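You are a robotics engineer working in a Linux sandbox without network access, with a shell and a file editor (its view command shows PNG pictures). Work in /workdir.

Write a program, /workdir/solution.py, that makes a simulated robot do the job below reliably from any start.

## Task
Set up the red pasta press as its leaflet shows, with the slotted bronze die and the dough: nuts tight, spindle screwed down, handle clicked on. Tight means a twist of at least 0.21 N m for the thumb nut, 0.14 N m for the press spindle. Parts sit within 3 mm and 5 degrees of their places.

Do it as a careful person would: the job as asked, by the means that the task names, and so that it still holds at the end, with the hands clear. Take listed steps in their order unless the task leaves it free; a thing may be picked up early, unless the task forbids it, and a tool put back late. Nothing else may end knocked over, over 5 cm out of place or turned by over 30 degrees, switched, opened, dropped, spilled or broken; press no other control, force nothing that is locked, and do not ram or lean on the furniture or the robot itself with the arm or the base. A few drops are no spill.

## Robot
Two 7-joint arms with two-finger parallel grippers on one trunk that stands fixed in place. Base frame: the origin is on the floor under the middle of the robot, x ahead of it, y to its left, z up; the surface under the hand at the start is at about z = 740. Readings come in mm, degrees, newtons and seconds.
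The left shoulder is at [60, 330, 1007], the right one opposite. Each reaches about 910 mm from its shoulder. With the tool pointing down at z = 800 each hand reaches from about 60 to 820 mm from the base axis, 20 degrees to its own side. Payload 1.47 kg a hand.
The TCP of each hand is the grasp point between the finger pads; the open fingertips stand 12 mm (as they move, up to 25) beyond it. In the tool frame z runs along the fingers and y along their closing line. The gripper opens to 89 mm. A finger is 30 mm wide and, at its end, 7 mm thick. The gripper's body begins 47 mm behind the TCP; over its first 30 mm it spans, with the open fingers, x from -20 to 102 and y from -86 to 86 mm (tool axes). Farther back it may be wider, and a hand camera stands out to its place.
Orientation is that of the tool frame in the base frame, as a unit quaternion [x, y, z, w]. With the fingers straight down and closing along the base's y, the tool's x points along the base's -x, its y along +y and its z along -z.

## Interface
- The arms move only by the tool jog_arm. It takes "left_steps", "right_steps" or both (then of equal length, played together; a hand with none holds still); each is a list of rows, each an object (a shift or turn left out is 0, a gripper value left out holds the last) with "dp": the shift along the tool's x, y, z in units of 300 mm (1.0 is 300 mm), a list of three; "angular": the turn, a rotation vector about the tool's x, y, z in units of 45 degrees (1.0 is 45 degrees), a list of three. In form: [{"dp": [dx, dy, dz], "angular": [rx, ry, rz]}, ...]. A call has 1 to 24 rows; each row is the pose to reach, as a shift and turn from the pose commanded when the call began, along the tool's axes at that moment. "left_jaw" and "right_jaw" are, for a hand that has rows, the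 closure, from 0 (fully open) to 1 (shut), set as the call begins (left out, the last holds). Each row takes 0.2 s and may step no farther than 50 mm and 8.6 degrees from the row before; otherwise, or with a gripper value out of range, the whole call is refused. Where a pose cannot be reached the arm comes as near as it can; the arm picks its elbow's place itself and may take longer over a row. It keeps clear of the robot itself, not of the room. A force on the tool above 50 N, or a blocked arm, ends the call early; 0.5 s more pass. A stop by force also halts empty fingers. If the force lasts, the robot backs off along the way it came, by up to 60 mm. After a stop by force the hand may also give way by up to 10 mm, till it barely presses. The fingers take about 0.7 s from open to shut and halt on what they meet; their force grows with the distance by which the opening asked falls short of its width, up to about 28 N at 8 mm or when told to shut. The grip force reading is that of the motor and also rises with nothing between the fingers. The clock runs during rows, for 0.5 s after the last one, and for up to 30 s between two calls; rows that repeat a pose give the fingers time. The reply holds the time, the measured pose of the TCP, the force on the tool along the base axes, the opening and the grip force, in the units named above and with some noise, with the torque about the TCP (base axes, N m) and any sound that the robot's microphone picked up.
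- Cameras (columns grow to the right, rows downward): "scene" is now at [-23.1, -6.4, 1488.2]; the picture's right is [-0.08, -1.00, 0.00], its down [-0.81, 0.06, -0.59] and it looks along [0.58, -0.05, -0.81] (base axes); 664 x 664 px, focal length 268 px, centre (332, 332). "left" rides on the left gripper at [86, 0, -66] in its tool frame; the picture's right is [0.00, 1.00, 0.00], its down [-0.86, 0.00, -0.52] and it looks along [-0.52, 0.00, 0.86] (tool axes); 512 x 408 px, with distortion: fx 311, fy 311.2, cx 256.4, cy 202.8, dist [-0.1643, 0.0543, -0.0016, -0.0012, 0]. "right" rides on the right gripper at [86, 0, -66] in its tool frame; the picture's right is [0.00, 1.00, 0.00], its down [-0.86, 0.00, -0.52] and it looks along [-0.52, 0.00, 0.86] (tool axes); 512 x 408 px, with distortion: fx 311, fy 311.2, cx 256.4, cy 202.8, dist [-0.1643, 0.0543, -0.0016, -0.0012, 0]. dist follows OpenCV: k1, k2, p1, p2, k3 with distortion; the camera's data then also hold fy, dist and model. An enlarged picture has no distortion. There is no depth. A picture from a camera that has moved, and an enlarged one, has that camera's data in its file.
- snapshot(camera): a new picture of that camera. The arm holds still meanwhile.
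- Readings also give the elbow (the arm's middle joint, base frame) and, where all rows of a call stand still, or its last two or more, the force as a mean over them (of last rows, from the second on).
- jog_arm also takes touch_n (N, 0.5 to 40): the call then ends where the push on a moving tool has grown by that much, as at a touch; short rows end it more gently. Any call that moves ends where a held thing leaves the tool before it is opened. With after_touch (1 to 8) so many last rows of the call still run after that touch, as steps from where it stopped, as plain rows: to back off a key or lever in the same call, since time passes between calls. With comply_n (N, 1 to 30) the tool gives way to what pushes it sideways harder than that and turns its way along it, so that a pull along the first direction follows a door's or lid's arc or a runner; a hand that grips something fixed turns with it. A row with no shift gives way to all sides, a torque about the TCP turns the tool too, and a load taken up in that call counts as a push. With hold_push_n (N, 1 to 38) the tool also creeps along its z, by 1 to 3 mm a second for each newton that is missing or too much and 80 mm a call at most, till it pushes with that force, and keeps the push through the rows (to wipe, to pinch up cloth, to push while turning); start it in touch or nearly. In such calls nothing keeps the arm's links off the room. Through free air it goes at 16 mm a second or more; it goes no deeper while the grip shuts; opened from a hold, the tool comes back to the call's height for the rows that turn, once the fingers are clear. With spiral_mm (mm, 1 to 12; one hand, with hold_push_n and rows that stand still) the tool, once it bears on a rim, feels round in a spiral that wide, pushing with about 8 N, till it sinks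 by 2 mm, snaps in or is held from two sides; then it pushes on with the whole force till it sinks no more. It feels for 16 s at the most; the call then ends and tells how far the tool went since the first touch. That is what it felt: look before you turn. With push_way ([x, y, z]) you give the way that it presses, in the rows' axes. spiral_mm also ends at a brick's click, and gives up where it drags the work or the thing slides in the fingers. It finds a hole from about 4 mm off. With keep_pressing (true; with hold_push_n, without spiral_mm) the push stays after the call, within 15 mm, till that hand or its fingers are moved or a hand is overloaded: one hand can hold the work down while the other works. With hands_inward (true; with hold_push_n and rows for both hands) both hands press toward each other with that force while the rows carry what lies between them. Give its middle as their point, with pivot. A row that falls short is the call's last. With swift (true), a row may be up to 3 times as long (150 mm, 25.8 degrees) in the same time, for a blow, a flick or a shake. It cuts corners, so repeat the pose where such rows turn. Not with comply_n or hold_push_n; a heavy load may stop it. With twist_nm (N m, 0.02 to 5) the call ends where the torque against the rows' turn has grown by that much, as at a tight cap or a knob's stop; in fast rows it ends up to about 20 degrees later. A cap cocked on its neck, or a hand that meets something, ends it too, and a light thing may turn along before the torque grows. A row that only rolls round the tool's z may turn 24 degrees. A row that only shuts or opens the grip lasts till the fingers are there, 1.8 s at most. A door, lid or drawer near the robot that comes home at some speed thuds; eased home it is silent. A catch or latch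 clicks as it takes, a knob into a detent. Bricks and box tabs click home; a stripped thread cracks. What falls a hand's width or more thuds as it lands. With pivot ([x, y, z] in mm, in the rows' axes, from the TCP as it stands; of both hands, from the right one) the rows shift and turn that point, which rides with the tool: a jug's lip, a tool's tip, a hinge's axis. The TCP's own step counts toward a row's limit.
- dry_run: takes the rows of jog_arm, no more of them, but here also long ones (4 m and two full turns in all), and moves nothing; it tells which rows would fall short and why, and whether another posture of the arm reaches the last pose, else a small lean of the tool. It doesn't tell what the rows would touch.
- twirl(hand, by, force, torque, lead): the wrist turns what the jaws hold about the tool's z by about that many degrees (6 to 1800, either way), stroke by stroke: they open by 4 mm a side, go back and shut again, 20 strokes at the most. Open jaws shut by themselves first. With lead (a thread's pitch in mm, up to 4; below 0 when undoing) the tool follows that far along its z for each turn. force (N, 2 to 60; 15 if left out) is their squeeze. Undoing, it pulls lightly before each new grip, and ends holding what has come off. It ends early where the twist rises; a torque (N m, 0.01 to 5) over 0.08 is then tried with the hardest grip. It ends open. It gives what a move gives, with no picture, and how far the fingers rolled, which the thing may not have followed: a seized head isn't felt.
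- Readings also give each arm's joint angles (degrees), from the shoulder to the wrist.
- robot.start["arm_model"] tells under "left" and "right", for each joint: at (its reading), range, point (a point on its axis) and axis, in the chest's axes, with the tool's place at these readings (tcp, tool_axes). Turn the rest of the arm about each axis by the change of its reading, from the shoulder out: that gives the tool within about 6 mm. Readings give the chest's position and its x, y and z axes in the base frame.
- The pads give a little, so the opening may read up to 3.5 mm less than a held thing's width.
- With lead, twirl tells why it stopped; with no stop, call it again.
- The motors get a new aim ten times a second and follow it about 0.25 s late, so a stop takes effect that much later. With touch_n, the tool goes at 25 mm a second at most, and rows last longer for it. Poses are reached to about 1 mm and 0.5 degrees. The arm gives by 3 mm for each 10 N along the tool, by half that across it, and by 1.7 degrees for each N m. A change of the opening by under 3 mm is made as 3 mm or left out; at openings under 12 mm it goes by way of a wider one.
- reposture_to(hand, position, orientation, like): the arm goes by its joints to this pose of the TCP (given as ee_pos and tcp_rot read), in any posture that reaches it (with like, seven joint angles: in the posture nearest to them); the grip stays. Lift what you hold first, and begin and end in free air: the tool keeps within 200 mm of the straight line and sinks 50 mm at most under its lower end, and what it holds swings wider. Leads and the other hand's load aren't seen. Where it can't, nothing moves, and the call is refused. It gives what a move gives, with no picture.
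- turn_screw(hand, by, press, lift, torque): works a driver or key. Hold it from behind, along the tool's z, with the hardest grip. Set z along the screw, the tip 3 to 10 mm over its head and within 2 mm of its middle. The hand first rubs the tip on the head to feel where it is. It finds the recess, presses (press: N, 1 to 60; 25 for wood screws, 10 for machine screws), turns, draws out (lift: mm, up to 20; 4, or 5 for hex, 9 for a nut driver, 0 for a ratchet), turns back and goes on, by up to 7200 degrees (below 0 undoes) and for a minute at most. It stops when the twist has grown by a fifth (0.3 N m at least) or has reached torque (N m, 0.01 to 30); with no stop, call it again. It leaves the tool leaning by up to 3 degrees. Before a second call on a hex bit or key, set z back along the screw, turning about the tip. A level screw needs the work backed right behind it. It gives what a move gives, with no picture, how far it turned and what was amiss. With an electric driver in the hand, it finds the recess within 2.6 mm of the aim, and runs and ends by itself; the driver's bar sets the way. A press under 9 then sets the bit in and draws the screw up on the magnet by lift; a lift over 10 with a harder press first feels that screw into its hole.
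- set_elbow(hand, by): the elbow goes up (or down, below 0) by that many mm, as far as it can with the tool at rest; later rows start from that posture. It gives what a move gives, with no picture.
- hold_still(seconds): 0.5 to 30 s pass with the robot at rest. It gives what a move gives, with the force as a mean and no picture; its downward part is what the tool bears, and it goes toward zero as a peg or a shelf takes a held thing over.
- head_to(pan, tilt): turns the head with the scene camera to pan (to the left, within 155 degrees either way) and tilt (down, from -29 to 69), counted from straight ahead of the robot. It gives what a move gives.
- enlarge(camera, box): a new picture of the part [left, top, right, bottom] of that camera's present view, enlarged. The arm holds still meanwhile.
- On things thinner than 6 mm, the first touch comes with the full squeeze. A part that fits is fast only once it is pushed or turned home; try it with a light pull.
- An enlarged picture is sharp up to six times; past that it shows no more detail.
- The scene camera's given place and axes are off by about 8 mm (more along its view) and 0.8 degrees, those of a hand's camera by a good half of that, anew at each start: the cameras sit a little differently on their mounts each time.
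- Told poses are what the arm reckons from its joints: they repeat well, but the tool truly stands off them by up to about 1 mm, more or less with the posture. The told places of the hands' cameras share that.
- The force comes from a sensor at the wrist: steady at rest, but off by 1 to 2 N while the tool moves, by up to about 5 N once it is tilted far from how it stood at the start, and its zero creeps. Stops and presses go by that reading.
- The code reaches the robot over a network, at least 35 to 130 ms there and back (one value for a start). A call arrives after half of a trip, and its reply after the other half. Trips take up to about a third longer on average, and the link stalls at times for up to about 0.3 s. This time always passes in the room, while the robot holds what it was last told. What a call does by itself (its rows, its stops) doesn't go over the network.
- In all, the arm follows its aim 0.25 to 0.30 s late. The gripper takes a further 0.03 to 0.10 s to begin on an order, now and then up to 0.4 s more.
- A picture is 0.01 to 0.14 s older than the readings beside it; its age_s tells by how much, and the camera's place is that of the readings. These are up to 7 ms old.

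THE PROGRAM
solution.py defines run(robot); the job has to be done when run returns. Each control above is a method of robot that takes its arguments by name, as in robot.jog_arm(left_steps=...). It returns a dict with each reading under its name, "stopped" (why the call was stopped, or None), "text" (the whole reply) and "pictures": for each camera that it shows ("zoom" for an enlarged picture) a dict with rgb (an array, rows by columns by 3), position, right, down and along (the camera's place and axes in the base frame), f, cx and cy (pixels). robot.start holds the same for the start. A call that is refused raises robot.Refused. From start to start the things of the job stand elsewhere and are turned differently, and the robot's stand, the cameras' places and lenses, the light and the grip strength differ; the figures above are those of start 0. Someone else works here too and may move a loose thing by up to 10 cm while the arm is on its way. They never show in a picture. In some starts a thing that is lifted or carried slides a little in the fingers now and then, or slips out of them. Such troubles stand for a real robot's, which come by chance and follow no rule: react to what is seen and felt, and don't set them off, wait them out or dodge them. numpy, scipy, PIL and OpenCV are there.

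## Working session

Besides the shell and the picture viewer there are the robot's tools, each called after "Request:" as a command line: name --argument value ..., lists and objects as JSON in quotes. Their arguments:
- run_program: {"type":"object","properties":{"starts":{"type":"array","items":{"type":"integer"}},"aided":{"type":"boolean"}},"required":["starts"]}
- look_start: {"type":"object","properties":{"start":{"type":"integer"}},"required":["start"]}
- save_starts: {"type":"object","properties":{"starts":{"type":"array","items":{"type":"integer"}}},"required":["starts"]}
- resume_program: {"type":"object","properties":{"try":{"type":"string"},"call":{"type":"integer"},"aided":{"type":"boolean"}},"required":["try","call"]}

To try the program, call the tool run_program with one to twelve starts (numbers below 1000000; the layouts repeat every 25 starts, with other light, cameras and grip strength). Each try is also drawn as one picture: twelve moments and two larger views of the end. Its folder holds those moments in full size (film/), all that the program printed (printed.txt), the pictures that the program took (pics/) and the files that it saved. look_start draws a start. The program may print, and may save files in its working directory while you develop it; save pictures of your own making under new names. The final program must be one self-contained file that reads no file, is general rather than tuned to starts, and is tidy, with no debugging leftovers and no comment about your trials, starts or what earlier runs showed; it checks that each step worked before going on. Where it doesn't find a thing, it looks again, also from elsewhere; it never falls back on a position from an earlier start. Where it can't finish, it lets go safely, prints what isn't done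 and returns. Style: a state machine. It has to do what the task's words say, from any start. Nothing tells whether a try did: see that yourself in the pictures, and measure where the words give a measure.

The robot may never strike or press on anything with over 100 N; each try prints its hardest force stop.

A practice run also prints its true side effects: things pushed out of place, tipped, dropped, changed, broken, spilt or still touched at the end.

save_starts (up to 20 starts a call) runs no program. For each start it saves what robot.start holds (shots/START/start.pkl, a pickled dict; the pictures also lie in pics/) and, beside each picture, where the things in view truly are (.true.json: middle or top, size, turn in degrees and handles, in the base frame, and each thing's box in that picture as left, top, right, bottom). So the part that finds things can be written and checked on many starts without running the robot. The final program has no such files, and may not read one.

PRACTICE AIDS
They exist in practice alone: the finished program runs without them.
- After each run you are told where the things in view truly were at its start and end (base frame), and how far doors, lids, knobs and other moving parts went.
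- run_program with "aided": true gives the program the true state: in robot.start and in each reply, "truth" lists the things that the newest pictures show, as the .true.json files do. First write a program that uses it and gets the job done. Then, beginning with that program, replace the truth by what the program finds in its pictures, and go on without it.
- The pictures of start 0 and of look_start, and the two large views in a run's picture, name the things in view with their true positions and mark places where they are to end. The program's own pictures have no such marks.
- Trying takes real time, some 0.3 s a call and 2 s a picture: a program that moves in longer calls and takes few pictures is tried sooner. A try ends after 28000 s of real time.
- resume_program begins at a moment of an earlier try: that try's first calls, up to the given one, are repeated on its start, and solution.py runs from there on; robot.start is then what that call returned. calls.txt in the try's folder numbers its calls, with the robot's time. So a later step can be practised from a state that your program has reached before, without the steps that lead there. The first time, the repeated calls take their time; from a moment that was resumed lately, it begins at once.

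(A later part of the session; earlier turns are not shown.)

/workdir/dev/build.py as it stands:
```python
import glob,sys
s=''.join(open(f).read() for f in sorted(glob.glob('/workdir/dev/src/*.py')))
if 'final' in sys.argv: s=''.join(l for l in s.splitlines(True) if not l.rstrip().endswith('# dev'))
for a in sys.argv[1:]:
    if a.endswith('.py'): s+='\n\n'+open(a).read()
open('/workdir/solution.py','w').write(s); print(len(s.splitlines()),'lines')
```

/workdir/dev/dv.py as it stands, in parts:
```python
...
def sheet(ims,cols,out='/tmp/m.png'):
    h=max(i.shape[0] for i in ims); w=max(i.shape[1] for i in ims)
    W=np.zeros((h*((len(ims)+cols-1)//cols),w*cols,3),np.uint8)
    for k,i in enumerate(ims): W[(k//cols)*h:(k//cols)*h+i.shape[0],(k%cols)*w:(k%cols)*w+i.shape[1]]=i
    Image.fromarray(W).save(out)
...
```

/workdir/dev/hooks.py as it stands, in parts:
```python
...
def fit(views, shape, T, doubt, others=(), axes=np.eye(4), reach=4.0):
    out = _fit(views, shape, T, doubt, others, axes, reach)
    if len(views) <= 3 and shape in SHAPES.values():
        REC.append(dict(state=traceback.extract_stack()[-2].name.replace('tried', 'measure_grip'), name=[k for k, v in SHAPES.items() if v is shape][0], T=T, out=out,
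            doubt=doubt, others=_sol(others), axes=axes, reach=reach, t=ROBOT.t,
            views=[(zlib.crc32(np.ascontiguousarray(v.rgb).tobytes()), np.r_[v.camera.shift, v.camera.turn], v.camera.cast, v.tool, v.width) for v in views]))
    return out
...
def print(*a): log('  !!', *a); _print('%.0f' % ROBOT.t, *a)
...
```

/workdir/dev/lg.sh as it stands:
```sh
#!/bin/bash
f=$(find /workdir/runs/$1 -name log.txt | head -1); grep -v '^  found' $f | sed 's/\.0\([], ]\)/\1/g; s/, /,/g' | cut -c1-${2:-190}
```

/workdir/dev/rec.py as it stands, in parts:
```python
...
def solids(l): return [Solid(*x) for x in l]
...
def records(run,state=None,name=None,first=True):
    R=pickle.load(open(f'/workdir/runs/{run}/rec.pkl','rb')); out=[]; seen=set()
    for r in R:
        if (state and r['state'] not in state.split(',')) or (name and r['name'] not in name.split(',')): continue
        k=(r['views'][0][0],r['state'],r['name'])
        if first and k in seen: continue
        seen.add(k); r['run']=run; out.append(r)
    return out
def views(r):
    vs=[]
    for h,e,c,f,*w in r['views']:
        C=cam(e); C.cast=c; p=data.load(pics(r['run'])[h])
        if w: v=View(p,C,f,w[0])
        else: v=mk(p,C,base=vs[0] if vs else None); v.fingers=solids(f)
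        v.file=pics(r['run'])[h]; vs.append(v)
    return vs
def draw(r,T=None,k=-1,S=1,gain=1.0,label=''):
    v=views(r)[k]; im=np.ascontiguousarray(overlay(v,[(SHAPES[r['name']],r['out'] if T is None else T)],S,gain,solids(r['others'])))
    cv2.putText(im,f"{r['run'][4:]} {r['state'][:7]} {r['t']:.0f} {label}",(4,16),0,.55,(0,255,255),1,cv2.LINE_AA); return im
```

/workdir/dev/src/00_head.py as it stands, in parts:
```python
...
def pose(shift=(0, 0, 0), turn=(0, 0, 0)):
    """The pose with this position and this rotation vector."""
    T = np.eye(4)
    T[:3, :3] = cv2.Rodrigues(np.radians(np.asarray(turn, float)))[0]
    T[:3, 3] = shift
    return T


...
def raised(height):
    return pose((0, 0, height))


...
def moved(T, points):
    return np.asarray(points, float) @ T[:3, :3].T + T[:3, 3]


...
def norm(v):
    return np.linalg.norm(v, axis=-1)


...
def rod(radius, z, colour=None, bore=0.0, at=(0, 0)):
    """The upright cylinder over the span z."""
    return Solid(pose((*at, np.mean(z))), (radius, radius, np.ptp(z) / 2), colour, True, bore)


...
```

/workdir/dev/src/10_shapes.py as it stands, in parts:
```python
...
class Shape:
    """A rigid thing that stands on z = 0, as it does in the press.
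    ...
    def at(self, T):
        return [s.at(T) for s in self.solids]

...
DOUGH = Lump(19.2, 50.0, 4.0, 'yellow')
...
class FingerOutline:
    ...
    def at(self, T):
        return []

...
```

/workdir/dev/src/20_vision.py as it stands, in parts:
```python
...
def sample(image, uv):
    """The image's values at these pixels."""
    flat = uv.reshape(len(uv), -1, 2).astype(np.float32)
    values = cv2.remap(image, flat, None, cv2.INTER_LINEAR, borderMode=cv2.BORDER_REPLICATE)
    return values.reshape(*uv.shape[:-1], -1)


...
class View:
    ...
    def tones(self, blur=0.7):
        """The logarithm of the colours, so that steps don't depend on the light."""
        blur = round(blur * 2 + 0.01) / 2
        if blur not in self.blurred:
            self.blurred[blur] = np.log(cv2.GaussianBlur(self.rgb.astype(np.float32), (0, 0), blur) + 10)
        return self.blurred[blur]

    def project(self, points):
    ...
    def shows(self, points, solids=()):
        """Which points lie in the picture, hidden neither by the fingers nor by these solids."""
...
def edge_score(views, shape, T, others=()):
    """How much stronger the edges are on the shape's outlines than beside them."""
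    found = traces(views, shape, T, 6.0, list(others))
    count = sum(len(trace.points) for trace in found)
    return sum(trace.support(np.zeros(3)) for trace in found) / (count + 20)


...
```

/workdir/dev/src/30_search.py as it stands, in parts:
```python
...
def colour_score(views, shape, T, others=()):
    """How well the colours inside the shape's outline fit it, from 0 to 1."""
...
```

```bash
cd /workdir/dev; ./lg.sh 025_start2 170 | sed -n '/plan spindle/,$p'
```

```text
   plan spindle right put_down cost 0 0.3 0.35 w 28 44 44 [472,42,770,-3,3,221] [418,-2,770,-4,2,240]
831 fetch spindle  [call 351]
   look 0.21 [-2.43,-0.16,-0] [-0,0,1.1]
   grasp 0.71 w 28.1 27.6 [0,0.1,0]
853.3 put_down spindle  [call 360]
   in hand 0.15 0.17 [-0.68,-0.72,0.74] [0.04,0.91,-0.56] w 27.7 [-0.4,-0.3,-1.6]
874.1 make_room spindle  [call 370]
874.1 choose spindle  [call 370]
   plan spindle left seat cost 1.25 2.52 3 w 28 44 44 [412,-12,771,31,-18,60] [626,90,995,-0,-45,180]
874.1 fetch spindle  [call 370]
   look 0.36 [2.47,3.28,-0] [0,-0,0.15]
   grasp 0.86 w 27.7 27.9 [-0.4,0.2,0.2]
900.9 seat spindle  [call 380]
   in hand 0.31 0.31 [-0.52,0.5,-0] [-0.02,-0.11,-0.02] w 27.7 [1.3,0.2,-2.7]
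   seat (0,0) [-1.38,-0.16]
   touch 1.68 [0.2,0.3,1.2]
   press 1.58 [-0.4,0.7,3.8]
   press 1.62 [-0.8,1.1,6.3]
   press 1.58 [-2.2,1.8,8.6]
   press 1.6 [-2.1,0.9,10.5]
   press 1.54 [-3.5,2.6,13.2]
   press 1.49 [-4.3,2.1,15.1]
927 fasten spindle  [call 395]
927 screw spindle  [call 395]
   stroke 119.08 False 187.49 [-2.8,2.1,12.5] [0.03,-0.07,-0.01] -> [5.5,-1.4,15.6] [0.12,0.43,0] 
   screw left 0 0 300 [638,90,980,-0,-0,300]
   untwist left [-134.9,38,145.7,115.7,-20.3,96.8,14.7]
   grasp 0.88 w 27.7 27.6 [2.6,0.9,0.3]
   stroke 293.81 False 184.68 [2.6,0.9,0.3] [0.03,0.03,0.03] -> [1,-0.2,2.6] [0.01,0.09,0.03] 
   stroke 294.52 False 181.41 [-0.3,-0.1,0.4] [0,0.04,0.01] -> [1.9,-2.8,-0.3] [-0.02,0.06,0.03] 
   stroke 293.92 False 178.14 [-0.4,-0.2,-0.2] [0.02,0,-0.02] -> [0.4,-1,2.7] [0.08,0.03,-0.01] 
   stroke 293.71 False 174.87 [3.4,1.5,-0.5] [-0.05,0.04,-0.03] -> [0.2,0.5,-0.4] [0.06,0.04,-0.01] 
   stroke 139.08 True 171.61 [2.9,1.1,0.1] [0.02,0.02,0.03] -> [2,0.8,-0.2] [0.04,0.07,-0.13] 
1088.7 check spindle  [call 453]
   check 0.39 [-2.42,0.04,0] -0.0
1090.6 choose spindle  [call 456]
   plan handle right put_down cost 0 0.23 0.24 w 26 42 42 [690,-88,795,-0,-0,269] [426,12,769,0,0,150]
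1090.6 fetch handle  [call 456]
   look 0.28 [-0.26,-0.63,0] [-0,-0,0.01]
   grasp 0.41 w 26.1 28.1 [0.1,0.5,-0.6]
1112.2 put_down handle  [call 465]
   in hand 0.25 0.25 [-0.58,-0.23,-0] [-0.02,-1.24,-0.24] w 26.1 [0.1,0.5,-0.9]
1134.8 make_room handle  [call 476]
1134.8 choose handle  [call 476]
   plan handle left seat cost 0 0.04 0.28 w 26 42 42 [426,12,769,0,0,150] [637,90,1006,0,-0,90]
1134.8 fetch handle  [call 476]
   untwist right [48.9,-39.3,-36.6,115.3,-22.1,97.4,15.7]
   look 0.25 [1.39,-1.24,0] [0,0,-0.28]
   grasp 0.79 w 26.1 27.9 [0.4,-0.1,-0.2]
1159.2 seat handle  [call 487]
   in hand 0.21 0.21 [-0.54,0.66,-0] [0.01,-1.44,0] w 26.1 [0.6,0.1,-0.7]
   seat (0,0) [0.97,0.85]
   touch 8.2 [0.6,0,1]
   in hand 0.22 0.22 [0.97,-0.04,-0] [0.02,-0.41,-0] w 26.1 [0.4,-0.1,-0.9]
   seat (1.2,0) [1.04,-0.15]
   touch 7.24 [0.8,-1.2,1.2]
   press 5.24 [1.8,-2.7,0.4]
   press 2.74 [1.5,-2.7,1.2]
   press 0.14 [1.3,-2.9,1.1]
1190.3 fasten handle  [call 507]
1190.3 click handle  [call 507]
   push -1.36 [0.3,0.2,2.2] 
   push -1.46 [0.5,0.1,3.6] 
   push -1.46 [0.2,0.4,4.9] 
   push -1.56 [0.2,0.2,7.5] 
   push -1.66 [-0.3,0.9,8.9] 
   push -2.66 [-0.6,0.7,8.9] heard: snap
1217.4 check handle  [call 521]
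   check 0.3 [1.11,-0.24,0] 0.87
1219.3 finish handle  [call 524]
  !! The press is set up.
```

View /workdir/runs/025_start2/film.png

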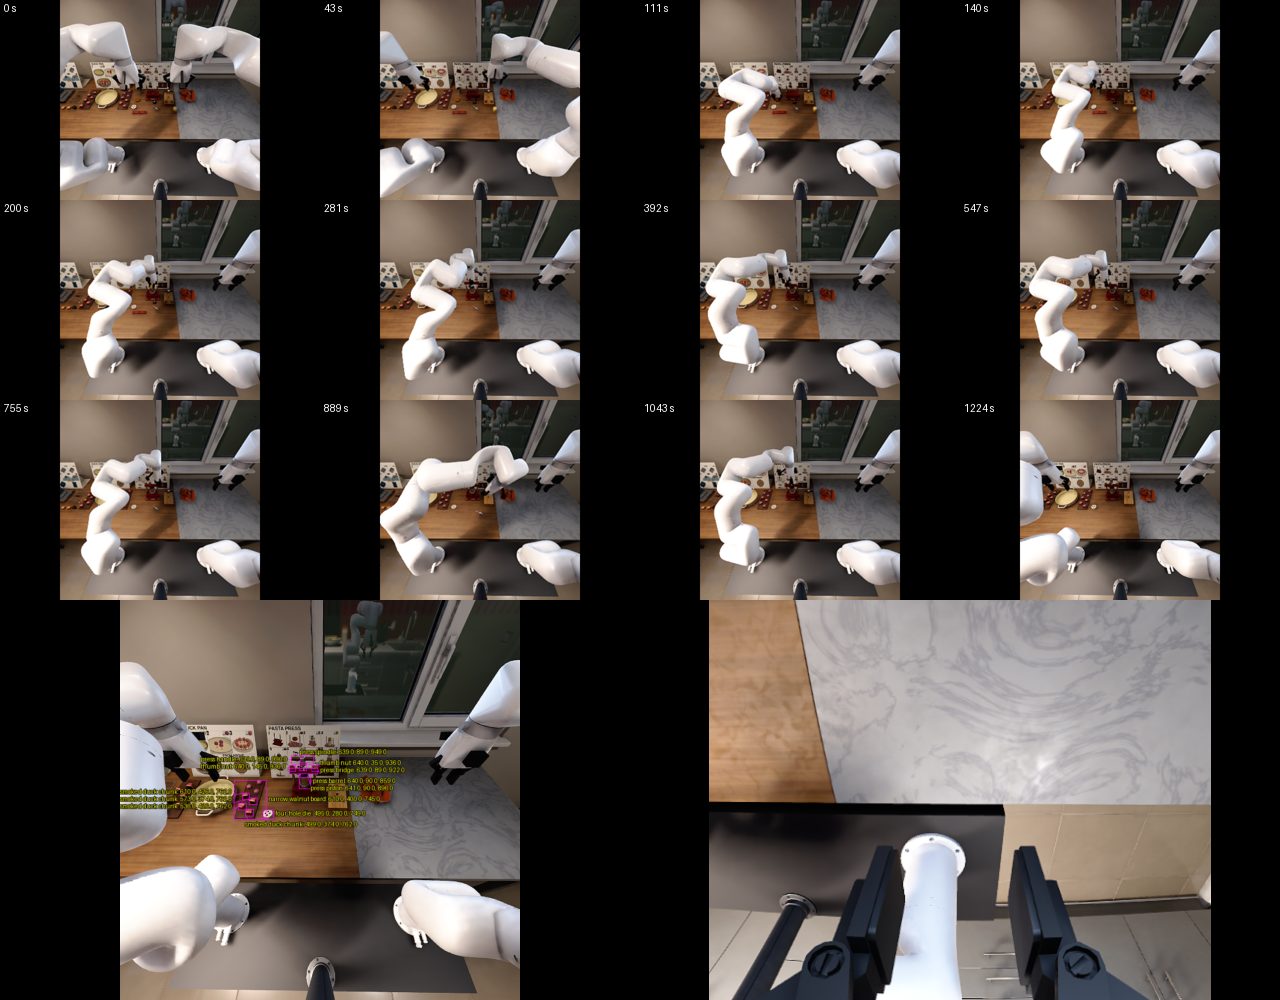

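```bash
cd /workdir/dev; for s in 2 3 5 8; do echo == $s; ./lg.sh 025_start$s 170 | grep 'True\|check [0-9]\|snap' | tr '\n' ';' | sed 's/   */ /g'; echo; done; ./lg.sh 025_start3 170 | sed -n '/plan spindle/,$p' | cut -c1-150 | head -90
```

```text
== 2
 check 0.39 [0.67,-0.06,0] -0.0; check 0.27 [0.3,0.19,0] -0.0; check 0.11 [-0.31,-2.55,0] -0.0; check 0.31 [-0.81,-0.64,0] 0.0; check 0.33 [-0.01,-0.26,0] 0.22; stroke 123.28 True 189.85 [-1,-1.1,0.1] [0.09,0.04,0.02] -> [0.5,0.7,-0.2] [-0.08,-0.08,-0.28] ; check 0.46 [-0.19,-0.27,0] 0.0; stroke 136.28 True 189.85 [2.7,0.2,0.2] [0.07,-0.02,-0.01] -> [0.8,0.8,-0.1] [0.06,-0.07,-0.3] ; check 0.45 [0.15,-0.16,0] -0.0; stroke 139.08 True 171.61 [2.9,1.1,0.1] [0.02,0.02,0.03] -> [2,0.8,-0.2] [0.04,0.07,-0.13] ; check 0.39 [-2.42,0.04,0] -0.0; push -2.66 [-0.6,0.7,8.9] heard: snap; check 0.3 [1.11,-0.24,0] 0.87;
== 3
 check 0.39 [0.01,-0.08,0] -0.0; check 0.29 [0.72,0.22,0] -0.0; check 0.12 [-1.89,-1.5,-0] -0.0; check 0.29 [-0.4,-0.37,0] -0.0; check 0.37 [-0.03,-0.21,-0] 0.13; stroke 116.43 True 189.86 [0,-0.4,-0.2] [0.04,0.03,0] -> [0.2,0.2,0.2] [0.02,0.03,-0.28] ; check 0.44 [-0.73,-0.01,0] 0.0; stroke 126.42 True 189.86 [2.3,0.5,0.2] [0.05,0,0] -> [1.3,1.3,0] [0.03,-0.03,-0.26] ; check 0.41 [-0.9,0.15,0] -0.0;
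== 5
 check 0.36 [0.01,0.08,0] -0.0; check 0.28 [0.13,0.38,0] -0.0; check 0.12 [1.26,-1.19,-0] -0.0; check 0.33 [-0.63,-0.36,0] 0.0; check 0.36 [-0.37,-0.08,-0] 0.06; stroke 103.77 True 189.85 [-1.4,-0.8,0.3] [0.04,-0.08,-0.02] -> [-0.4,-0.7,0.4] [0.05,-0.15,-0.2] heard: thud; check 0.44 [-0.48,-0.31,-0] -0.0; stroke 110.24 True 189.85 [-2.3,-0.5,0.7] [-0.12,-0.06,-0.01] -> [-2.3,0.7,0.4] [-0.09,-0.12,-0.07] heard: thud; check 0.42 [-0.28,-0.48,0] -0.0; stroke 171.17 True 171.62 [-1,3.1,-0.1] [-0.04,-0.07,0.01] -> [-0.4,2.1,-0.6] [-0.11,-0.02,-0.25] heard: thud; check 0.32 [-1.81,0.37,0] 0.0; push -2.36 [-1,-0.5,13.3] heard: snap; check 0.26 [0.71,0.01,0] -0.68;
== 8
 check 0.38 [0.66,-0.2,0] 0.0; check 0.29 [-0.06,-0.24,0] 0.0; check 0.1 [0.37,-2.22,-0] -0.0; check 0.29 [-0.65,0.7,0] -0.0; check 0.33 [-0.41,0.11,-0] -0.22; stroke 104.77 True 189.85 [-2.1,-0.5,0.4] [-0.05,-0.05,0.02] -> [-0.5,-1.3,0.8] [-0.07,-0.05,-0.12] ; check 0.43 [0.12,-0.3,0] 0.0; stroke 120.56 True 189.85 [1.8,0.9,0.3] [0,-0.13,0.02] -> [1.5,1.1,0.2] [-0.07,-0.16,-0.22] ; check 0.42 [0.39,-0,-0] -0.0; stroke 134.8 True 171.6 [-0.7,0.4,-0.5] [-0.06,-0.09,0.03] -> [0.2,0.7,-0.5] [-0.09,-0.09,-0.19] ; check 0.35 [-1.05,-0.11,0] -0.0; push -0.87 [-6.4,-3.1,19.6] heard: snap; check 0.28 [0.67,-1.18,0] -0.35;
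   plan spindle left seat cost 1.25 2.61 3 w 28 44 44 [527,-177,771,22,-28,39] [626,90,995,0,-45,180]
1036.7 fetch spindle  [call 460]
   look 0.36 [1.22,2.55,0] [-0,0,0.99]
   grasp 0.33 w 27.5 28 [0.9,-1,0]
1058.5 seat spindle  [call 469]
   in hand 0.35 0.35 [-0.02,0.02,-0] [0.03,0.24,0.03] w 27.5 [0.6,-0.4,-1.6]
   seat (0,0) [-0.95,-0.57]
   touch 2.8 [0.2,-0.8,0.7]
   in hand 0.36 0.36 [-0.73,-0.07,0] [-0,-0.08,-0] w 27.5 [0.7,-0.5,-1.8]
   seat (1.2,0) [-1.11,-0.55]
   touch 2.49 [0.1,-0.2,0.9]
   in hand 0.36 0.36 [0.58,0.24,0] [-0.01,-0.29,-0.01] w 27.5 [0.9,-0.5,-1.7]
   seat (-1.2,0) [-0.62,-0.71]
   touch 3.7 [-2,0.1,-1]
   in hand 0.33 0.33 [-1.09,-0.45,0] [0.02,-0.5,0.02] w 27.5 [0.8,-0.5,-1.6]
   seat (0,1.2) [-1.01,-0.56]
   touch 4.61 [-1.5,2,1.4]
   in hand 0.36 0.36 [-1.45,0.28,0] [0.02,-0.52,0.02] w 27.5 [0.8,-0.4,-1.6]
   seat (0,-1.2) [-1.03,-0.38]
   touch 4.79 [0.9,-2.7,1.3]
   in hand 0.32 0.32 [-0.65,-0.17,0] [-0.01,-0.82,-0.01] w 27.5 [0.8,-0.7,-1.8]
   seat (2.4,0) [-0.86,-0.42]
   touch 5.57 [0.1,0.1,1.8]
   in hand 0.29 0.33 [-1.41,0.02,3.62] [0.03,0.32,0.03] w 27.5 [0.6,-0.5,-1.5]
   seat (-2.4,0) [-1.05,-0.4]
   touch 2.71 [-2.4,-0.9,-1.4]
   in hand 0.36 0.36 [-0.99,0.05,-0] [-0.01,-0.11,-0.01] w 27.5 [0.8,-0.7,-1.6]
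   seat (1.5,1.5) [-1.02,-0.42]
   touch 2.12 [-0.5,1.8,1.4]
   in hand 0.34 0.34 [0.75,-0.1,0] [0.01,0.06,0.01] w 27.5 [0.8,-0.6,-1.7]
   seat (-1.5,-1.5) [-1,-0.34]
   touch 3.83 [-1.7,-2.1,0]
   in hand 0.35 0.35 [-0.85,0.1,0] [0,-0.61,0] w 27.5 [0.9,-0.5,-1.6]
   seat (1.5,-1.5) [-0.73,-0.38]
   touch 4.4 [1,-1.7,0.8]
   in hand 0.29 0.36 [-1.15,0.19,3.22] [-0.01,0.85,-0.01] w 27.5 [0.9,-0.8,-1.9]
   seat (-1.5,1.5) [-0.63,-0.63]
   touch 2.21 [-3.5,2.5,1.2]
  !! spindle: it does not go in
1148.8 recover spindle  [call 548]
1150 put_down spindle  [call 549]
   text: ['t: 1152.1',"left joints allow a turn about the tool's z of: [250,-110]",'stopped in row 5 (left hand): the held thing left the tool; the co
  !! spindle: stopped in row 5 (left hand): the held thing left the tool; the commanded pose is now the measured one
1152.1 recover spindle  [call 550]
1154.8 survey spindle  [call 552]
  in press 0.28 [-0.72,-1.14,19.28] [0,0,1]
1218.7 make_room spindle  [call 584]
1218.7 choose spindle  [call 584]
   plan spindle left seat cost 1.02 0.03 0 w 28 44 44 [640,89,999,-0,0,160] [640,90,996,0,0,120]
1218.7 fetch spindle  [call 584]
   look 0.31 [-0.12,0.22,-0] [0,-0,-0.21]
   grasp 0.75 w 27.5 27.8 [0,-0.5,-0.2]
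1253.7 seat spindle  [call 592]
   in hand 0.26 0.3 [-1.47,-0.63,2.43] [0.68,-0.97,0.01] w 27.5 [8.8,-5.6,-29.3]
   seat (0,0) [-0.23,-0.01]
   touch 9.93 [5.8,-5.6,24.3]
   in hand 0.1 0.27 [2.39,0.22,6.51] [-0.17,0.12,-0] w 27.5 [-4.5,2.8,-8.2]
1264 rethink spindle  [call 602]
1264 seat spindle  [call 602]
   in hand 0.25 0.29 [-0,-0.56,2.84] [0.51,1.43,-0] w 27.5 [0.4,1.8,-25.1]
   seat (0,0) [-0.42,0.1]
   touch 3.17 [0.1,-0.1,0.1]
   in hand 0.3 0.3 [1.16,-0.04,0] [0.36,0.88,-0.01] w 27.5 [1.2,0,-29.7]
   seat (1.2,0) [-0.44,-0.25]
   text: ['t: 1279.2',"left joints allow a turn about the tool's z of: [150,-220]",'stopped in row 3 (left hand): the held thing left the tool; the co
  !! spindle: stopped in row 3 (left hand): the held thing left the tool; the commanded pose is now the measured one
1279.2 recover spindle  [call 615]
1281.9 survey spindle  [call 617]
  in press 0.26 [-0.55,-1.13,18.85] [0,0,1]
1339 make_room spindle  [call 648]
1339 choose spindle  [call 648]
   plan spindle left seat cost 0.34 0.03 0 w 28 44 44 [640,89,999,-0,0,160] [640,90,996,0,0,120]
1339 fetch spindle  [call 648]
   look 0.33 [0.17,0.32,-0] [0,-0,0.02]
   grasp 0.6 w 27.5 28.6 [0.4,0.4,0.2]
1373.3 seat spindle  [call 656]
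   text: ['t: 1375.2',"left joints allow a turn about the tool's z of: [190,-170]",'stopped in row 5 (left hand): the held thing left the tool; the co
  !! spindle: stopped in row 5 (left hand): the held thing left the tool; the commanded pose is now the measured one
1375.2 give_up spindle  [call 657]
  !! Not done: spindle,handle
```

```bash
cd /workdir/dev; ./lg.sh 025_start3 150 | sed -n '1,24p' ; echo; ./lg.sh 025_start5 150 | sed -n '/plan barrel/,/plan piston/p' | grep -v 'fasten\|   press\|^[0-9.]* choose'
```

```text
0 survey die  [call 0]
  fingers 0.35
  fingers 0.38
  cameras [-4.61,1.88,-3.36,0.28,0.4,-0.23] [2.68,-8.68,-5.65,0.07,0.24,0.07] [640.19,90.5,740] 90.12
61.8 make_room die  [call 32]
61.8 choose die  [call 32]
   plan die left seat cost 0 0.06 1.71 w 50 66 66 [550,181,770,0,-0,181] [640,91,844,0,0,120]
61.8 fetch die  [call 32]
   look 0.37 [-0.78,-0.2,0] [0,0,-0]
   grasp 0.22 w 48.3 27.9 [0.7,0.1,0]
   false alarm 26.4
111.3 seat die  [call 42]
   in hand 0.01 0.17 [3.07,-0.65,15.03] [0,-21.23,0] w 0 [0,0.2,-0.1]
  !! die: it is not in the fingers as it should be
119.7 recover die  [call 46]
123.3 survey die  [call 48]
  in press 0 [-1.21,-0.27,-4] [0.03,-0.08,1]
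182 make_room die  [call 79]
182 choose die  [call 79]
   plan die left seat cost 0 0.06 1.71 w 50 66 66 [550,181,770,0,0,181] [640,91,844,0,0,120]
182 fetch die  [call 79]
   look 0.38 [-0.74,-0.28,0] [0,0,-0]
   grasp 0.21 w 48.3 28.2 [-0.4,0.6,0.5]
230.6 seat die  [call 88]

   plan barrel left seat cost 0 0.01 0.9 w 49 65 65 [709,76,799,-0,-0,161] [640,-59,881,0,0,130]
139.2 fetch barrel  [call 61]
   look 0.03 [-3,-0.83,0] [-0,0,0]
  !! barrel: it is not where it was
143.6 recover barrel  [call 64]
146.6 survey barrel  [call 66]
  in press 0 [3.41,-0.04,11.68] [0,-0.01,1]
206.7 make_room barrel  [call 97]
   plan barrel left seat cost 0 0.01 0.9 w 49 65 65 [709,132,799,0,-0,160] [640,-59,881,0,0,130]
206.7 fetch barrel  [call 97]
   untwist right [114.2,39.6,-144.3,115.8,22,97.4,-33.5]
   look 0.29 [0.18,0.04,0] [-0,-0,0]
   grasp 0.67 w 48.3 28.1 [0,0.1,-0.2]
259.1 seat barrel  [call 106]
   text: ['t: 263.2',"left joints allow a turn about the tool's z of: [180,-180]",'heard: thud','stopped in row 17 (left hand): the held thing left th
  !! barrel: stopped in row 17 (left hand): the held thing left the tool; the commanded pose is now the measured one
263.2 recover barrel  [call 107]
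266 survey barrel  [call 109]
  in press 0.01 [3.43,-1.44,-4.06] [-0.01,0,1]
324.9 make_room barrel  [call 140]
   plan barrel right put_down cost 3.23 5.29 2.5 w 49 65 65 [739,24,780,-18,-31,185] [364,11,780,-27,-15,120]
324.9 fetch barrel  [call 140]
   look 0.25 [-1.46,0.36,0] [0,0,0.08]
   grasp 0.55 w 48.8 28.5 [0.1,-0.4,-0.1]
371.1 put_down barrel  [call 148]
   in hand 0.26 0.26 [0.38,0.18,-0] [0.01,0.29,-0.01] w 48.3 [0.2,-0.4,-2.8]
395 make_room barrel  [call 159]
   plan barrel left put_down cost 0.23 3.81 3.51 w 49 65 65 [372,-3,772,43,25,120] [368,14,796,0,45,0]
395 fetch barrel  [call 159]
   look 0.12 [1.74,4.37,-0] [0,0,0.39]
   grasp 0.56 w 48.8 27.9 [0.5,0,0.3]
421.3 put_down barrel  [call 169]
   in hand 0.1 0.34 [3.17,-0.16,-4.61] [0.01,0.35,0.01] w 48.3 [-0.2,-0.3,-2.9]
448.2 make_room barrel  [call 181]
   plan barrel right seat cost 1.89 0 0.08 w 49 65 65 [362,14,799,-0,0,230] [640,-59,881,-0,0,230]
448.2 fetch barrel  [call 181]
   untwist left [-138.6,36.5,147.4,115.9,-18.6,95.8,12.2]
   look 0.28 [-0.53,-0.43,0] [0,-0,-0]
   grasp 0.51 w 48.8 28 [-0.4,-0.4,0.7]
479.4 seat barrel  [call 192]
   in hand 0.26 0.26 [0.89,0.39,0] [-0.15,0.06,0] w 48.3 [0,0,-3]
   seat (0,0) [-0.01,-0.15]
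   touch 1.3 [-0.3,0,1.1]
506.6 check barrel  [call 208]
   check 0.28 [0.13,0.38,0] -0.0
   plan dough right seat cost 0 0 0.02 w 39 55 55 [573,97,796,0,-0,221] [640,-59,924,-0,0,210]
508.7 fetch dough  [call 211]
   look 0.34 [-0.34,0.31,0] [0,0,0]
   false alarm 34.4
   grasp 0.61 w 34.4 2.3 [0,-0.5,-0.2]
521.6 seat dough  [call 219]
   text: ['t: 525.7',"right joints allow a turn about the tool's z of: [180,-180]",'heard: thud','stopped in row 18 (right hand): the held thing left 
  !! dough: stopped in row 18 (right hand): the held thing left the tool; the commanded pose is now the measured one
525.7 recover dough  [call 220]
528.5 survey dough  [call 222]
  in press 0.01 [2.03,1.49,40.29] [-0.09,-0.03,1]
593 make_room dough  [call 254]
   plan dough right put_down cost 0 2.55 2.36 w 39 55 55 [607,97,772,8,-34,194] [366,27,796,-30,18,240]
593 fetch dough  [call 254]
   untwist right [63.7,-47.6,-41.2,114.6,-30.2,102.9,25.9]
   look 0.37 [-0.69,0.05,-0] [-0,0,-0.09]
   grasp 0.51 w 33.9 3 [-0.3,-0.3,0.3]
645 put_down dough  [call 264]
666 survey dough  [call 275]
  in press 0.01 [-3.15,0.02,63.58] [0.01,-0.02,1]
732.5 make_room dough  [call 308]
   plan dough right seat cost 0 0 0.02 w 39 55 55 [369,33,796,0,0,231] [640,-59,924,-0,0,210]
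732.5 fetch dough  [call 308]
   look 0.33 [-0.19,-0.73,-0] [-0,0,-0]
   grasp 0.9 w 33.6 4.1 [0.1,0.3,0.8]
778.2 seat dough  [call 316]
   seat (0,0) [-0.08,-0.25]
   touch -0.3 [-0.1,0.2,0]
796.9 check dough  [call 326]
   check 0.12 [1.26,-1.19,-0] -0.0
   plan piston right seat cost 0 0.01 0.02 w 20 36 36 [492,-300,783,0,0,180] [640,-59,925,-0,0,210]
```

```bash
cd /workdir/dev; export OMP_NUM_THREADS=1; cat > t31.py <<'E'
from rec import *
ims=[]
for run,state,name,k in (('025_start2','fetch','spindle',1),('025_start3','measure_grip','spindle',0),('025_start2','check','spindle',0),('025_start3','fetch','spindle',1),('025_start2','check','dough',0),('025_start3','measure_grip','die',0)):
    r=records(run,state,name)[k]; ims.append(draw(r))
sheet(ims,3)
E
python3 t31.py
```

```text
(no output)
```

View /tmp/m.png

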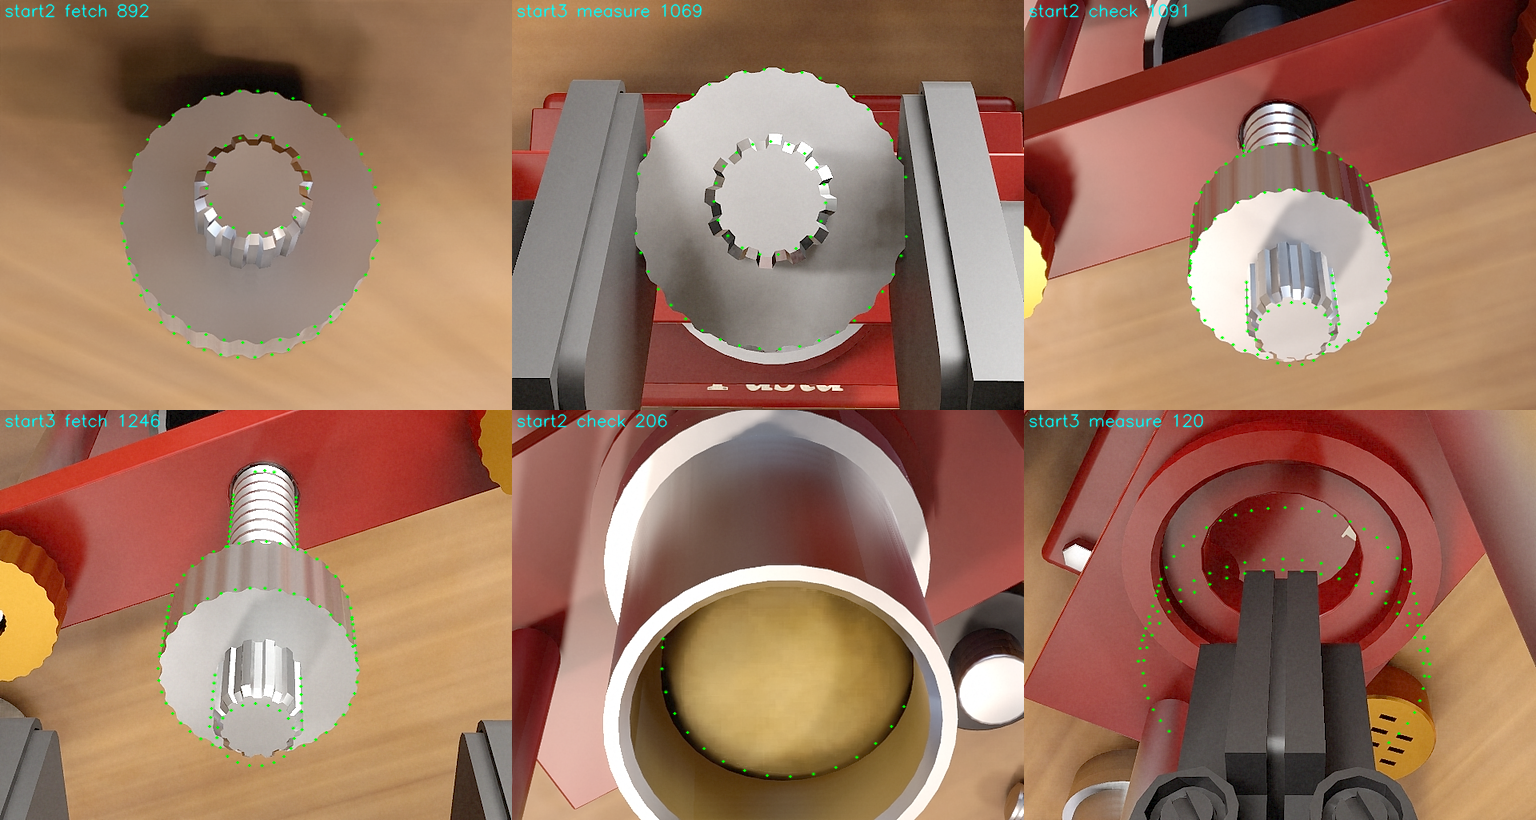

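```bash
cd /workdir/dev; export OMP_NUM_THREADS=1; cat > t31.py <<'E'
from rec import *
def ring(r): return Shape([rod(0.05,(-.05,.05),'steel')],[(r,0)],step=1.0)
for run,state,k,xy,foot in (('025_start2','check',0,(639.3,89.3),170.5),('025_start5','check',0,(640,-59.3),170.3),('025_start8','check',0,(640,40),170.5),('025_start3','fetch',1,(640,89.3),186),('025_start3','fetch',2,(640,89.3),186)):
    r=records(run,state,'spindle')[k]; v=views(r); out=[]
    for rad,z,occ in ((14,48,[rod(13.5,(48.5,62))]),(14,62,[]),(4.8,76,[])):
        best=[]
        for dz in np.arange(-4,5.1,0.5):
            T=pose((*xy,740+foot+z+dz)); oth=[s.at(pose((*xy,740+foot+dz))) for s in occ]
            X=fit(v[1:],ring(rad),T,(0.3,0.3,0,0,0,0),oth,reach=1.0)
            best.append((float(edge_score(v[1:],ring(rad),X,oth))-0.05*norm(X[:2,3]-xy),z+dz))
        out.append(tuple(np.round(max(best),2).tolist()))
    print(run,state,out)
E
python3 t31.py; grep -h 'found spindle' /workdir/runs/025_start*/log.txt | cut -c1-110 | head -8
```

```text
025_start2 check [(0.21, 52.5), (0.45, 65.5), (0.22, 78.0)]
025_start5 check [(0.26, 52.5), (0.38, 65.0), (0.15, 78.0)]
025_start8 check [(0.26, 51.5), (0.39, 64.5), (0.17, 76.5)]
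025_start3 fetch [(0.23, 52.0), (0.4, 66.0), (0.19, 78.0)]
025_start3 fetch [(0.23, 51.5), (0.37, 65.0), (0.22, 77.0)]
  found spindle 0.14 [483.67, 51.81, 752.02] [-0.74, -0.65, 0.17] 0.14
  found spindle 0.19 [548.84, -158.53, 752.02] [-0.77, -0.62, 0.17] 0.19
  found spindle 0.19 [548.74, -158.53, 752.02] [-0.77, -0.62, 0.17] 0.19
  found spindle 0.18 [548.93, -158.87, 752.02] [-0.76, -0.62, 0.17] 0.18
  found spindle 0.18 [733.47, -16.06, 752.02] [-0.86, -0.48, 0.17] 0.18
  found spindle 0.18 [733.44, -16.3, 752.02] [-0.87, -0.47, 0.17] 0.18
  found spindle 0.18 [746.01, -34.98, 752.02] [-0.71, -0.68, 0.17] 0.18
  found spindle 0.18 [746.47, -35.79, 752.02] [-0.73, -0.66, 0.17] 0.18
```

```bash
cd /workdir/dev; grep -n 'check first nut\|screw first nut\|check spindle\|   screw' /workdir/runs/025_start8/log.txt | cut -c1-120; cat exp.py | head -30; n=$(grep 'check first nut' /workdir/runs/025_start8/log.txt | sed 's/.*call //; s/]//'); sed -n "$((n-7)),$((n+1))p" /workdir/runs/025_start8/calls.txt | cut -c1-160
```

```text
91:300.4 screw first nut  [call 154]
92:   screw left 0.0 0.0 300 [640.0, 96.0, 956.0, -0.0, -0.0, 310.0]
103:532.5 check first nut  [call 241]
116:   screw left 0.07 0.0 300 [640.0, -15.0, 956.0, -0.0, -0.0, 300.0]
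160:   screw left 0.0 0.0 300 [639.0, 41.0, 980.0, -0.0, -0.0, 300.0]
168:1091.4 check spindle  [call 470]
def run(robot):
    L,R=Arm(robot,'left'),Arm(robot,'right')
    obst=Solids([box((100,1200),(-900,900),(500,900))])
    def go(a,c,tag=''):
        try: a.play(plan_route(a,a.within_reach(tool_pose(c)),hand_points(89),obst)); ok='ok'
        except Trouble as t: ok=str(t)
        print(a.side[0],tag,np.round(c[:3]).astype(int).tolist(),int(c[5]),np.round(a.reply[a.side+'_joint angles']).astype(int).tolist(),np.round(a.reply[a.side+'_elbow']).astype(int).tolist(),ok)
    a=R
    go(L,(380,380,1130,0,0,180))
    seq=[(380,-380,1130,0,0,180),(420,-80,1090,0,0,200),(640,-60,1030,0,0,210),(573,99,1030,0,0,221),(340,0,1030,0,0,200),(720,-270,1030,0,0,180),(380,-380,1130,0,0,180),(573,99,1030,0,0,221),(480,-330,1080,0,0,180)]
    for c in seq[:5]: go(a,c)
    go(a,(480,-330,1080,0,0,180))
    j=a.reply['right_joint angles']
    try:
        r=robot.reposture_to(hand='right',position=a.reply['right_ee_pos'],orientation=a.reply['right_tcp_rot'],like=[-20,10,20,110,0,85,j[6]]); a.note(r); a.aim=a.tcp
        print(r['right_joint angles'],r['right_elbow'],r['t'],r['stopped'],[l for l in r['text'].splitlines() if not l.startswith(('left_','right_','chest','head '))])
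    except robot.Refused as e: print('refused',e)
    for c in seq+seq: go(a,c,'B')
234 519.3 s jog_arm
235 520.5 s jog_arm
236 521.7 s jog_arm
237 522.9 s jog_arm
238 524.8 s jog_arm
239 528.7 s jog_arm
240 530.3 s jog_arm
241 532.5 s jog_arm
242 534.3 s jog_arm
```

```bash
cd /workdir/dev; cat > exp.py <<'E'
def run(robot):
    def turn(a,**k):
        n=max(1,int(abs(a)/k.pop('per',1.0)))
        r=robot.jog_arm(left_steps=[{'angular':[0,0,a*(i+1)/n/45]} for i in range(n)]+[{'angular':[0,0,a/45]}]*2,**k); return r
    def show(r): return '%.1f:%.2f%s'%(r['left_joint angles'][6],r['left_torque'][2],'S' if r['stopped'] else '')+('C' if 'heard' in r['text'] else '')
    print('rest',show(robot.hold_still(seconds=1)))
    print('back',*[show(turn(-2)) for _ in range(12)])
    print('fwd',*[show(turn(2)) for _ in range(16)])
    print('rest',show(robot.hold_still(seconds=3)))
    print('back',*[show(turn(-3)) for _ in range(10)])
    print('slow',show(turn(40,per=2,twist_nm=0.3)),show(robot.hold_still(seconds=1)))
    print('back',*[show(turn(-2)) for _ in range(6)])
E
python3 build.py exp.py
```

```text
1693 lines
```

Request:
resume_program --try "025_start8" --call 239

```text
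start 8: the program ran to its end; ended at 604 s after 48 calls; force stops 0; side effects: pp nut0 is still touched; picture: runs/026_start8/film.png
truly, at the start (base frame, mm): slotted bronze die middle [572.0, 220.0, 749.0], turned -114.0 degrees; press barrel middle [667.0, 203.0, 777.0], turned 82.0 degrees; pasta dough middle [535.0, 105.0, 765.0], turned -170.0 degrees; press piston middle [524.0, -21.0, 754.0], turned 24.0 degrees; press bridge middle [439.0, 97.0, 747.0], turned 125.0 degrees; thumb nut middle [484.0, -140.0, 773.0], turned 103.0 degrees; thumb nut middle [497.0, -199.0, 773.0], turned 103.0 degrees; press spindle middle [721.0, 85.0, 752.0], turned 57.0 degrees; press handle middle [627.0, -138.0, 781.0], turned -77.0 degrees; press parts block middle [559.0, -154.0, 758.0], turned -77.0 degrees; four-hole die middle [495.0, 230.0, 749.0], turned -90.0 degrees
truly, at the end (base frame, mm): slotted bronze die middle [640.0, 40.0, 823.0], turned -164.0 degrees; press barrel middle [640.0, 40.0, 859.0], turned 42.0 degrees; pasta dough middle [640.0, 38.0, 857.0], turned -140.0 degrees; press piston middle [641.0, 40.0, 897.0], turned 34.0 degrees; press bridge middle [640.0, 40.0, 922.0], turned 90.0 degrees; thumb nut middle [640.0, 95.0, 937.0], turned 148.0 degrees; thumb nut middle [497.0, -199.0, 773.0], turned 103.0 degrees; press spindle middle [721.0, 85.0, 752.0], turned 57.0 degrees; press handle middle [627.0, -138.0, 781.0], turned -77.0 degrees; pasta press leaflet middle [871.0, 19.0, 873.0], turned -90.0 degrees; four-hole die middle [495.0, 230.0, 749.0], turned -90.0 degrees; halved shallot middle [647.0, 324.0, 760.0], turned 90.0 degrees; smoked duck chunk middle [573.0, 324.0, 762.0], turned 77.0 degrees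; halved shallot middle [721.0, 324.0, 760.0], turned -170.0 degrees; press parts block middle [559.0, -154.0, 758.0], turned -77.0 degrees; smoked duck chunk middle [499.0, 324.0, 762.0], turned 87.0 degrees
rest 56.6:0.10
back 58.3:-0.15 60.2:-0.16 62.0:-0.23 64.0:-0.09 65.9:-0.04 67.7:-0.03 69.8:-0.02 71.4:-0.01 73.2:-0.02 75.4:-0.02 77.1:-0.02 78.9:-0.01
fwd 77.3:0.02 75.6:0.02 73.3:0.02 71.6:0.00 69.5:0.00 67.7:0.06 66.0:0.06 64.2:0.15 62.2:0.22 60.4:0.23 58.6:0.25 56.8:0.29 55.1:0.33 53.2:0.24 51.1:0.35 49.1:0.21
rest 48.8:0.01
back 51.2:0.01 54.4:0.07 56.9:-0.18 59.5:-0.26 62.4:-0.18 65.3:-0.07 68.3:-0.07 71.2:-0.01 74.0:-0.01 76.5:-0.01
slow 61.2:-0.22S 61.6:-0.01
back 63.2:-0.10 65.2:-0.05 67.1:-0.04 69.2:0.01 70.9:0.01 73.1:0.00
```

```bash
cd /workdir/dev; export OMP_NUM_THREADS=1; cat > t31.py <<'E'
from rec import *
for run in ('024_start2','024_start3','025_start2','025_start3','025_start5','025_start8'):
    r=records(run,'check','dough')[0]; out=[]
    for q in (r,records(run,'check','barrel')[0]):
        v=views(q); o=solids(r['others'])
        for dz in (0,-2):
            T=fit(v,DOUGH,raised(dz)@r['T'],(2,2,0,0,0,2),o)
            out.append((round(float(edge_score(v[1:],DOUGH,T,o)),2),round(float(norm((T-r['T'])[:2,3])),1)))
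        out.append(round(float(colour_score(v[1:],DOUGH,r['T'],o)),2))
        pts=moved(r['T'],DOUGH.skin); seen=v[1].shows(pts,DOUGH.at(r['T'])+o); t=np.median(sample(v[1].tones(),v[1].project(pts[seen]))-v[1].camera.cast,0)
        out.append((t@np.float32([[1,0,1],[-1,-1,0],[0,1,0]])).round(2))
    print(run,*out)
E
python3 t31.py
```

```text
024_start2 (0.1, 0.8) (0.1, 0.3) 0.27 [-0.09 -0.35 -0.01] (0.02, 5.1) (0.02, 3.2) 0.0 [ 0.32 -0.48 -1.07]
024_start3 (0.12, 2.3) (0.09, 1.3) 0.2 [-0.07 -0.31 -0.3 ] (0.05, 3.2) (0.02, 3.6) 0.0 [ 0.32 -0.15 -1.23]
025_start2 (0.11, 2.6) (0.12, 2.1) 0.27 [-0.08 -0.34 -0.02] (0.02, 3.5) (0.02, 3.5) 0.0 [ 0.33 -0.45 -1.16]
025_start3 (0.12, 2.4) (0.11, 2.9) 0.22 [-0.08 -0.34 -0.2 ] (0.05, 3.0) (0.04, 3.6) 0.0 [ 0.3  -0.15 -1.28]
025_start5 (0.12, 1.7) (0.13, 1.8) 0.3 [-0.09 -0.25  0.07] (0.02, 4.2) (0.01, 4.0) 0.0 [ 0.39 -0.59 -0.93]
025_start8 (0.1, 2.3) (0.1, 1.8) 0.47 [-0.14 -0.3   0.12] (0.03, 3.2) (0.01, 4.5) 0.0 [ 0.19 -0.71 -0.63]
```

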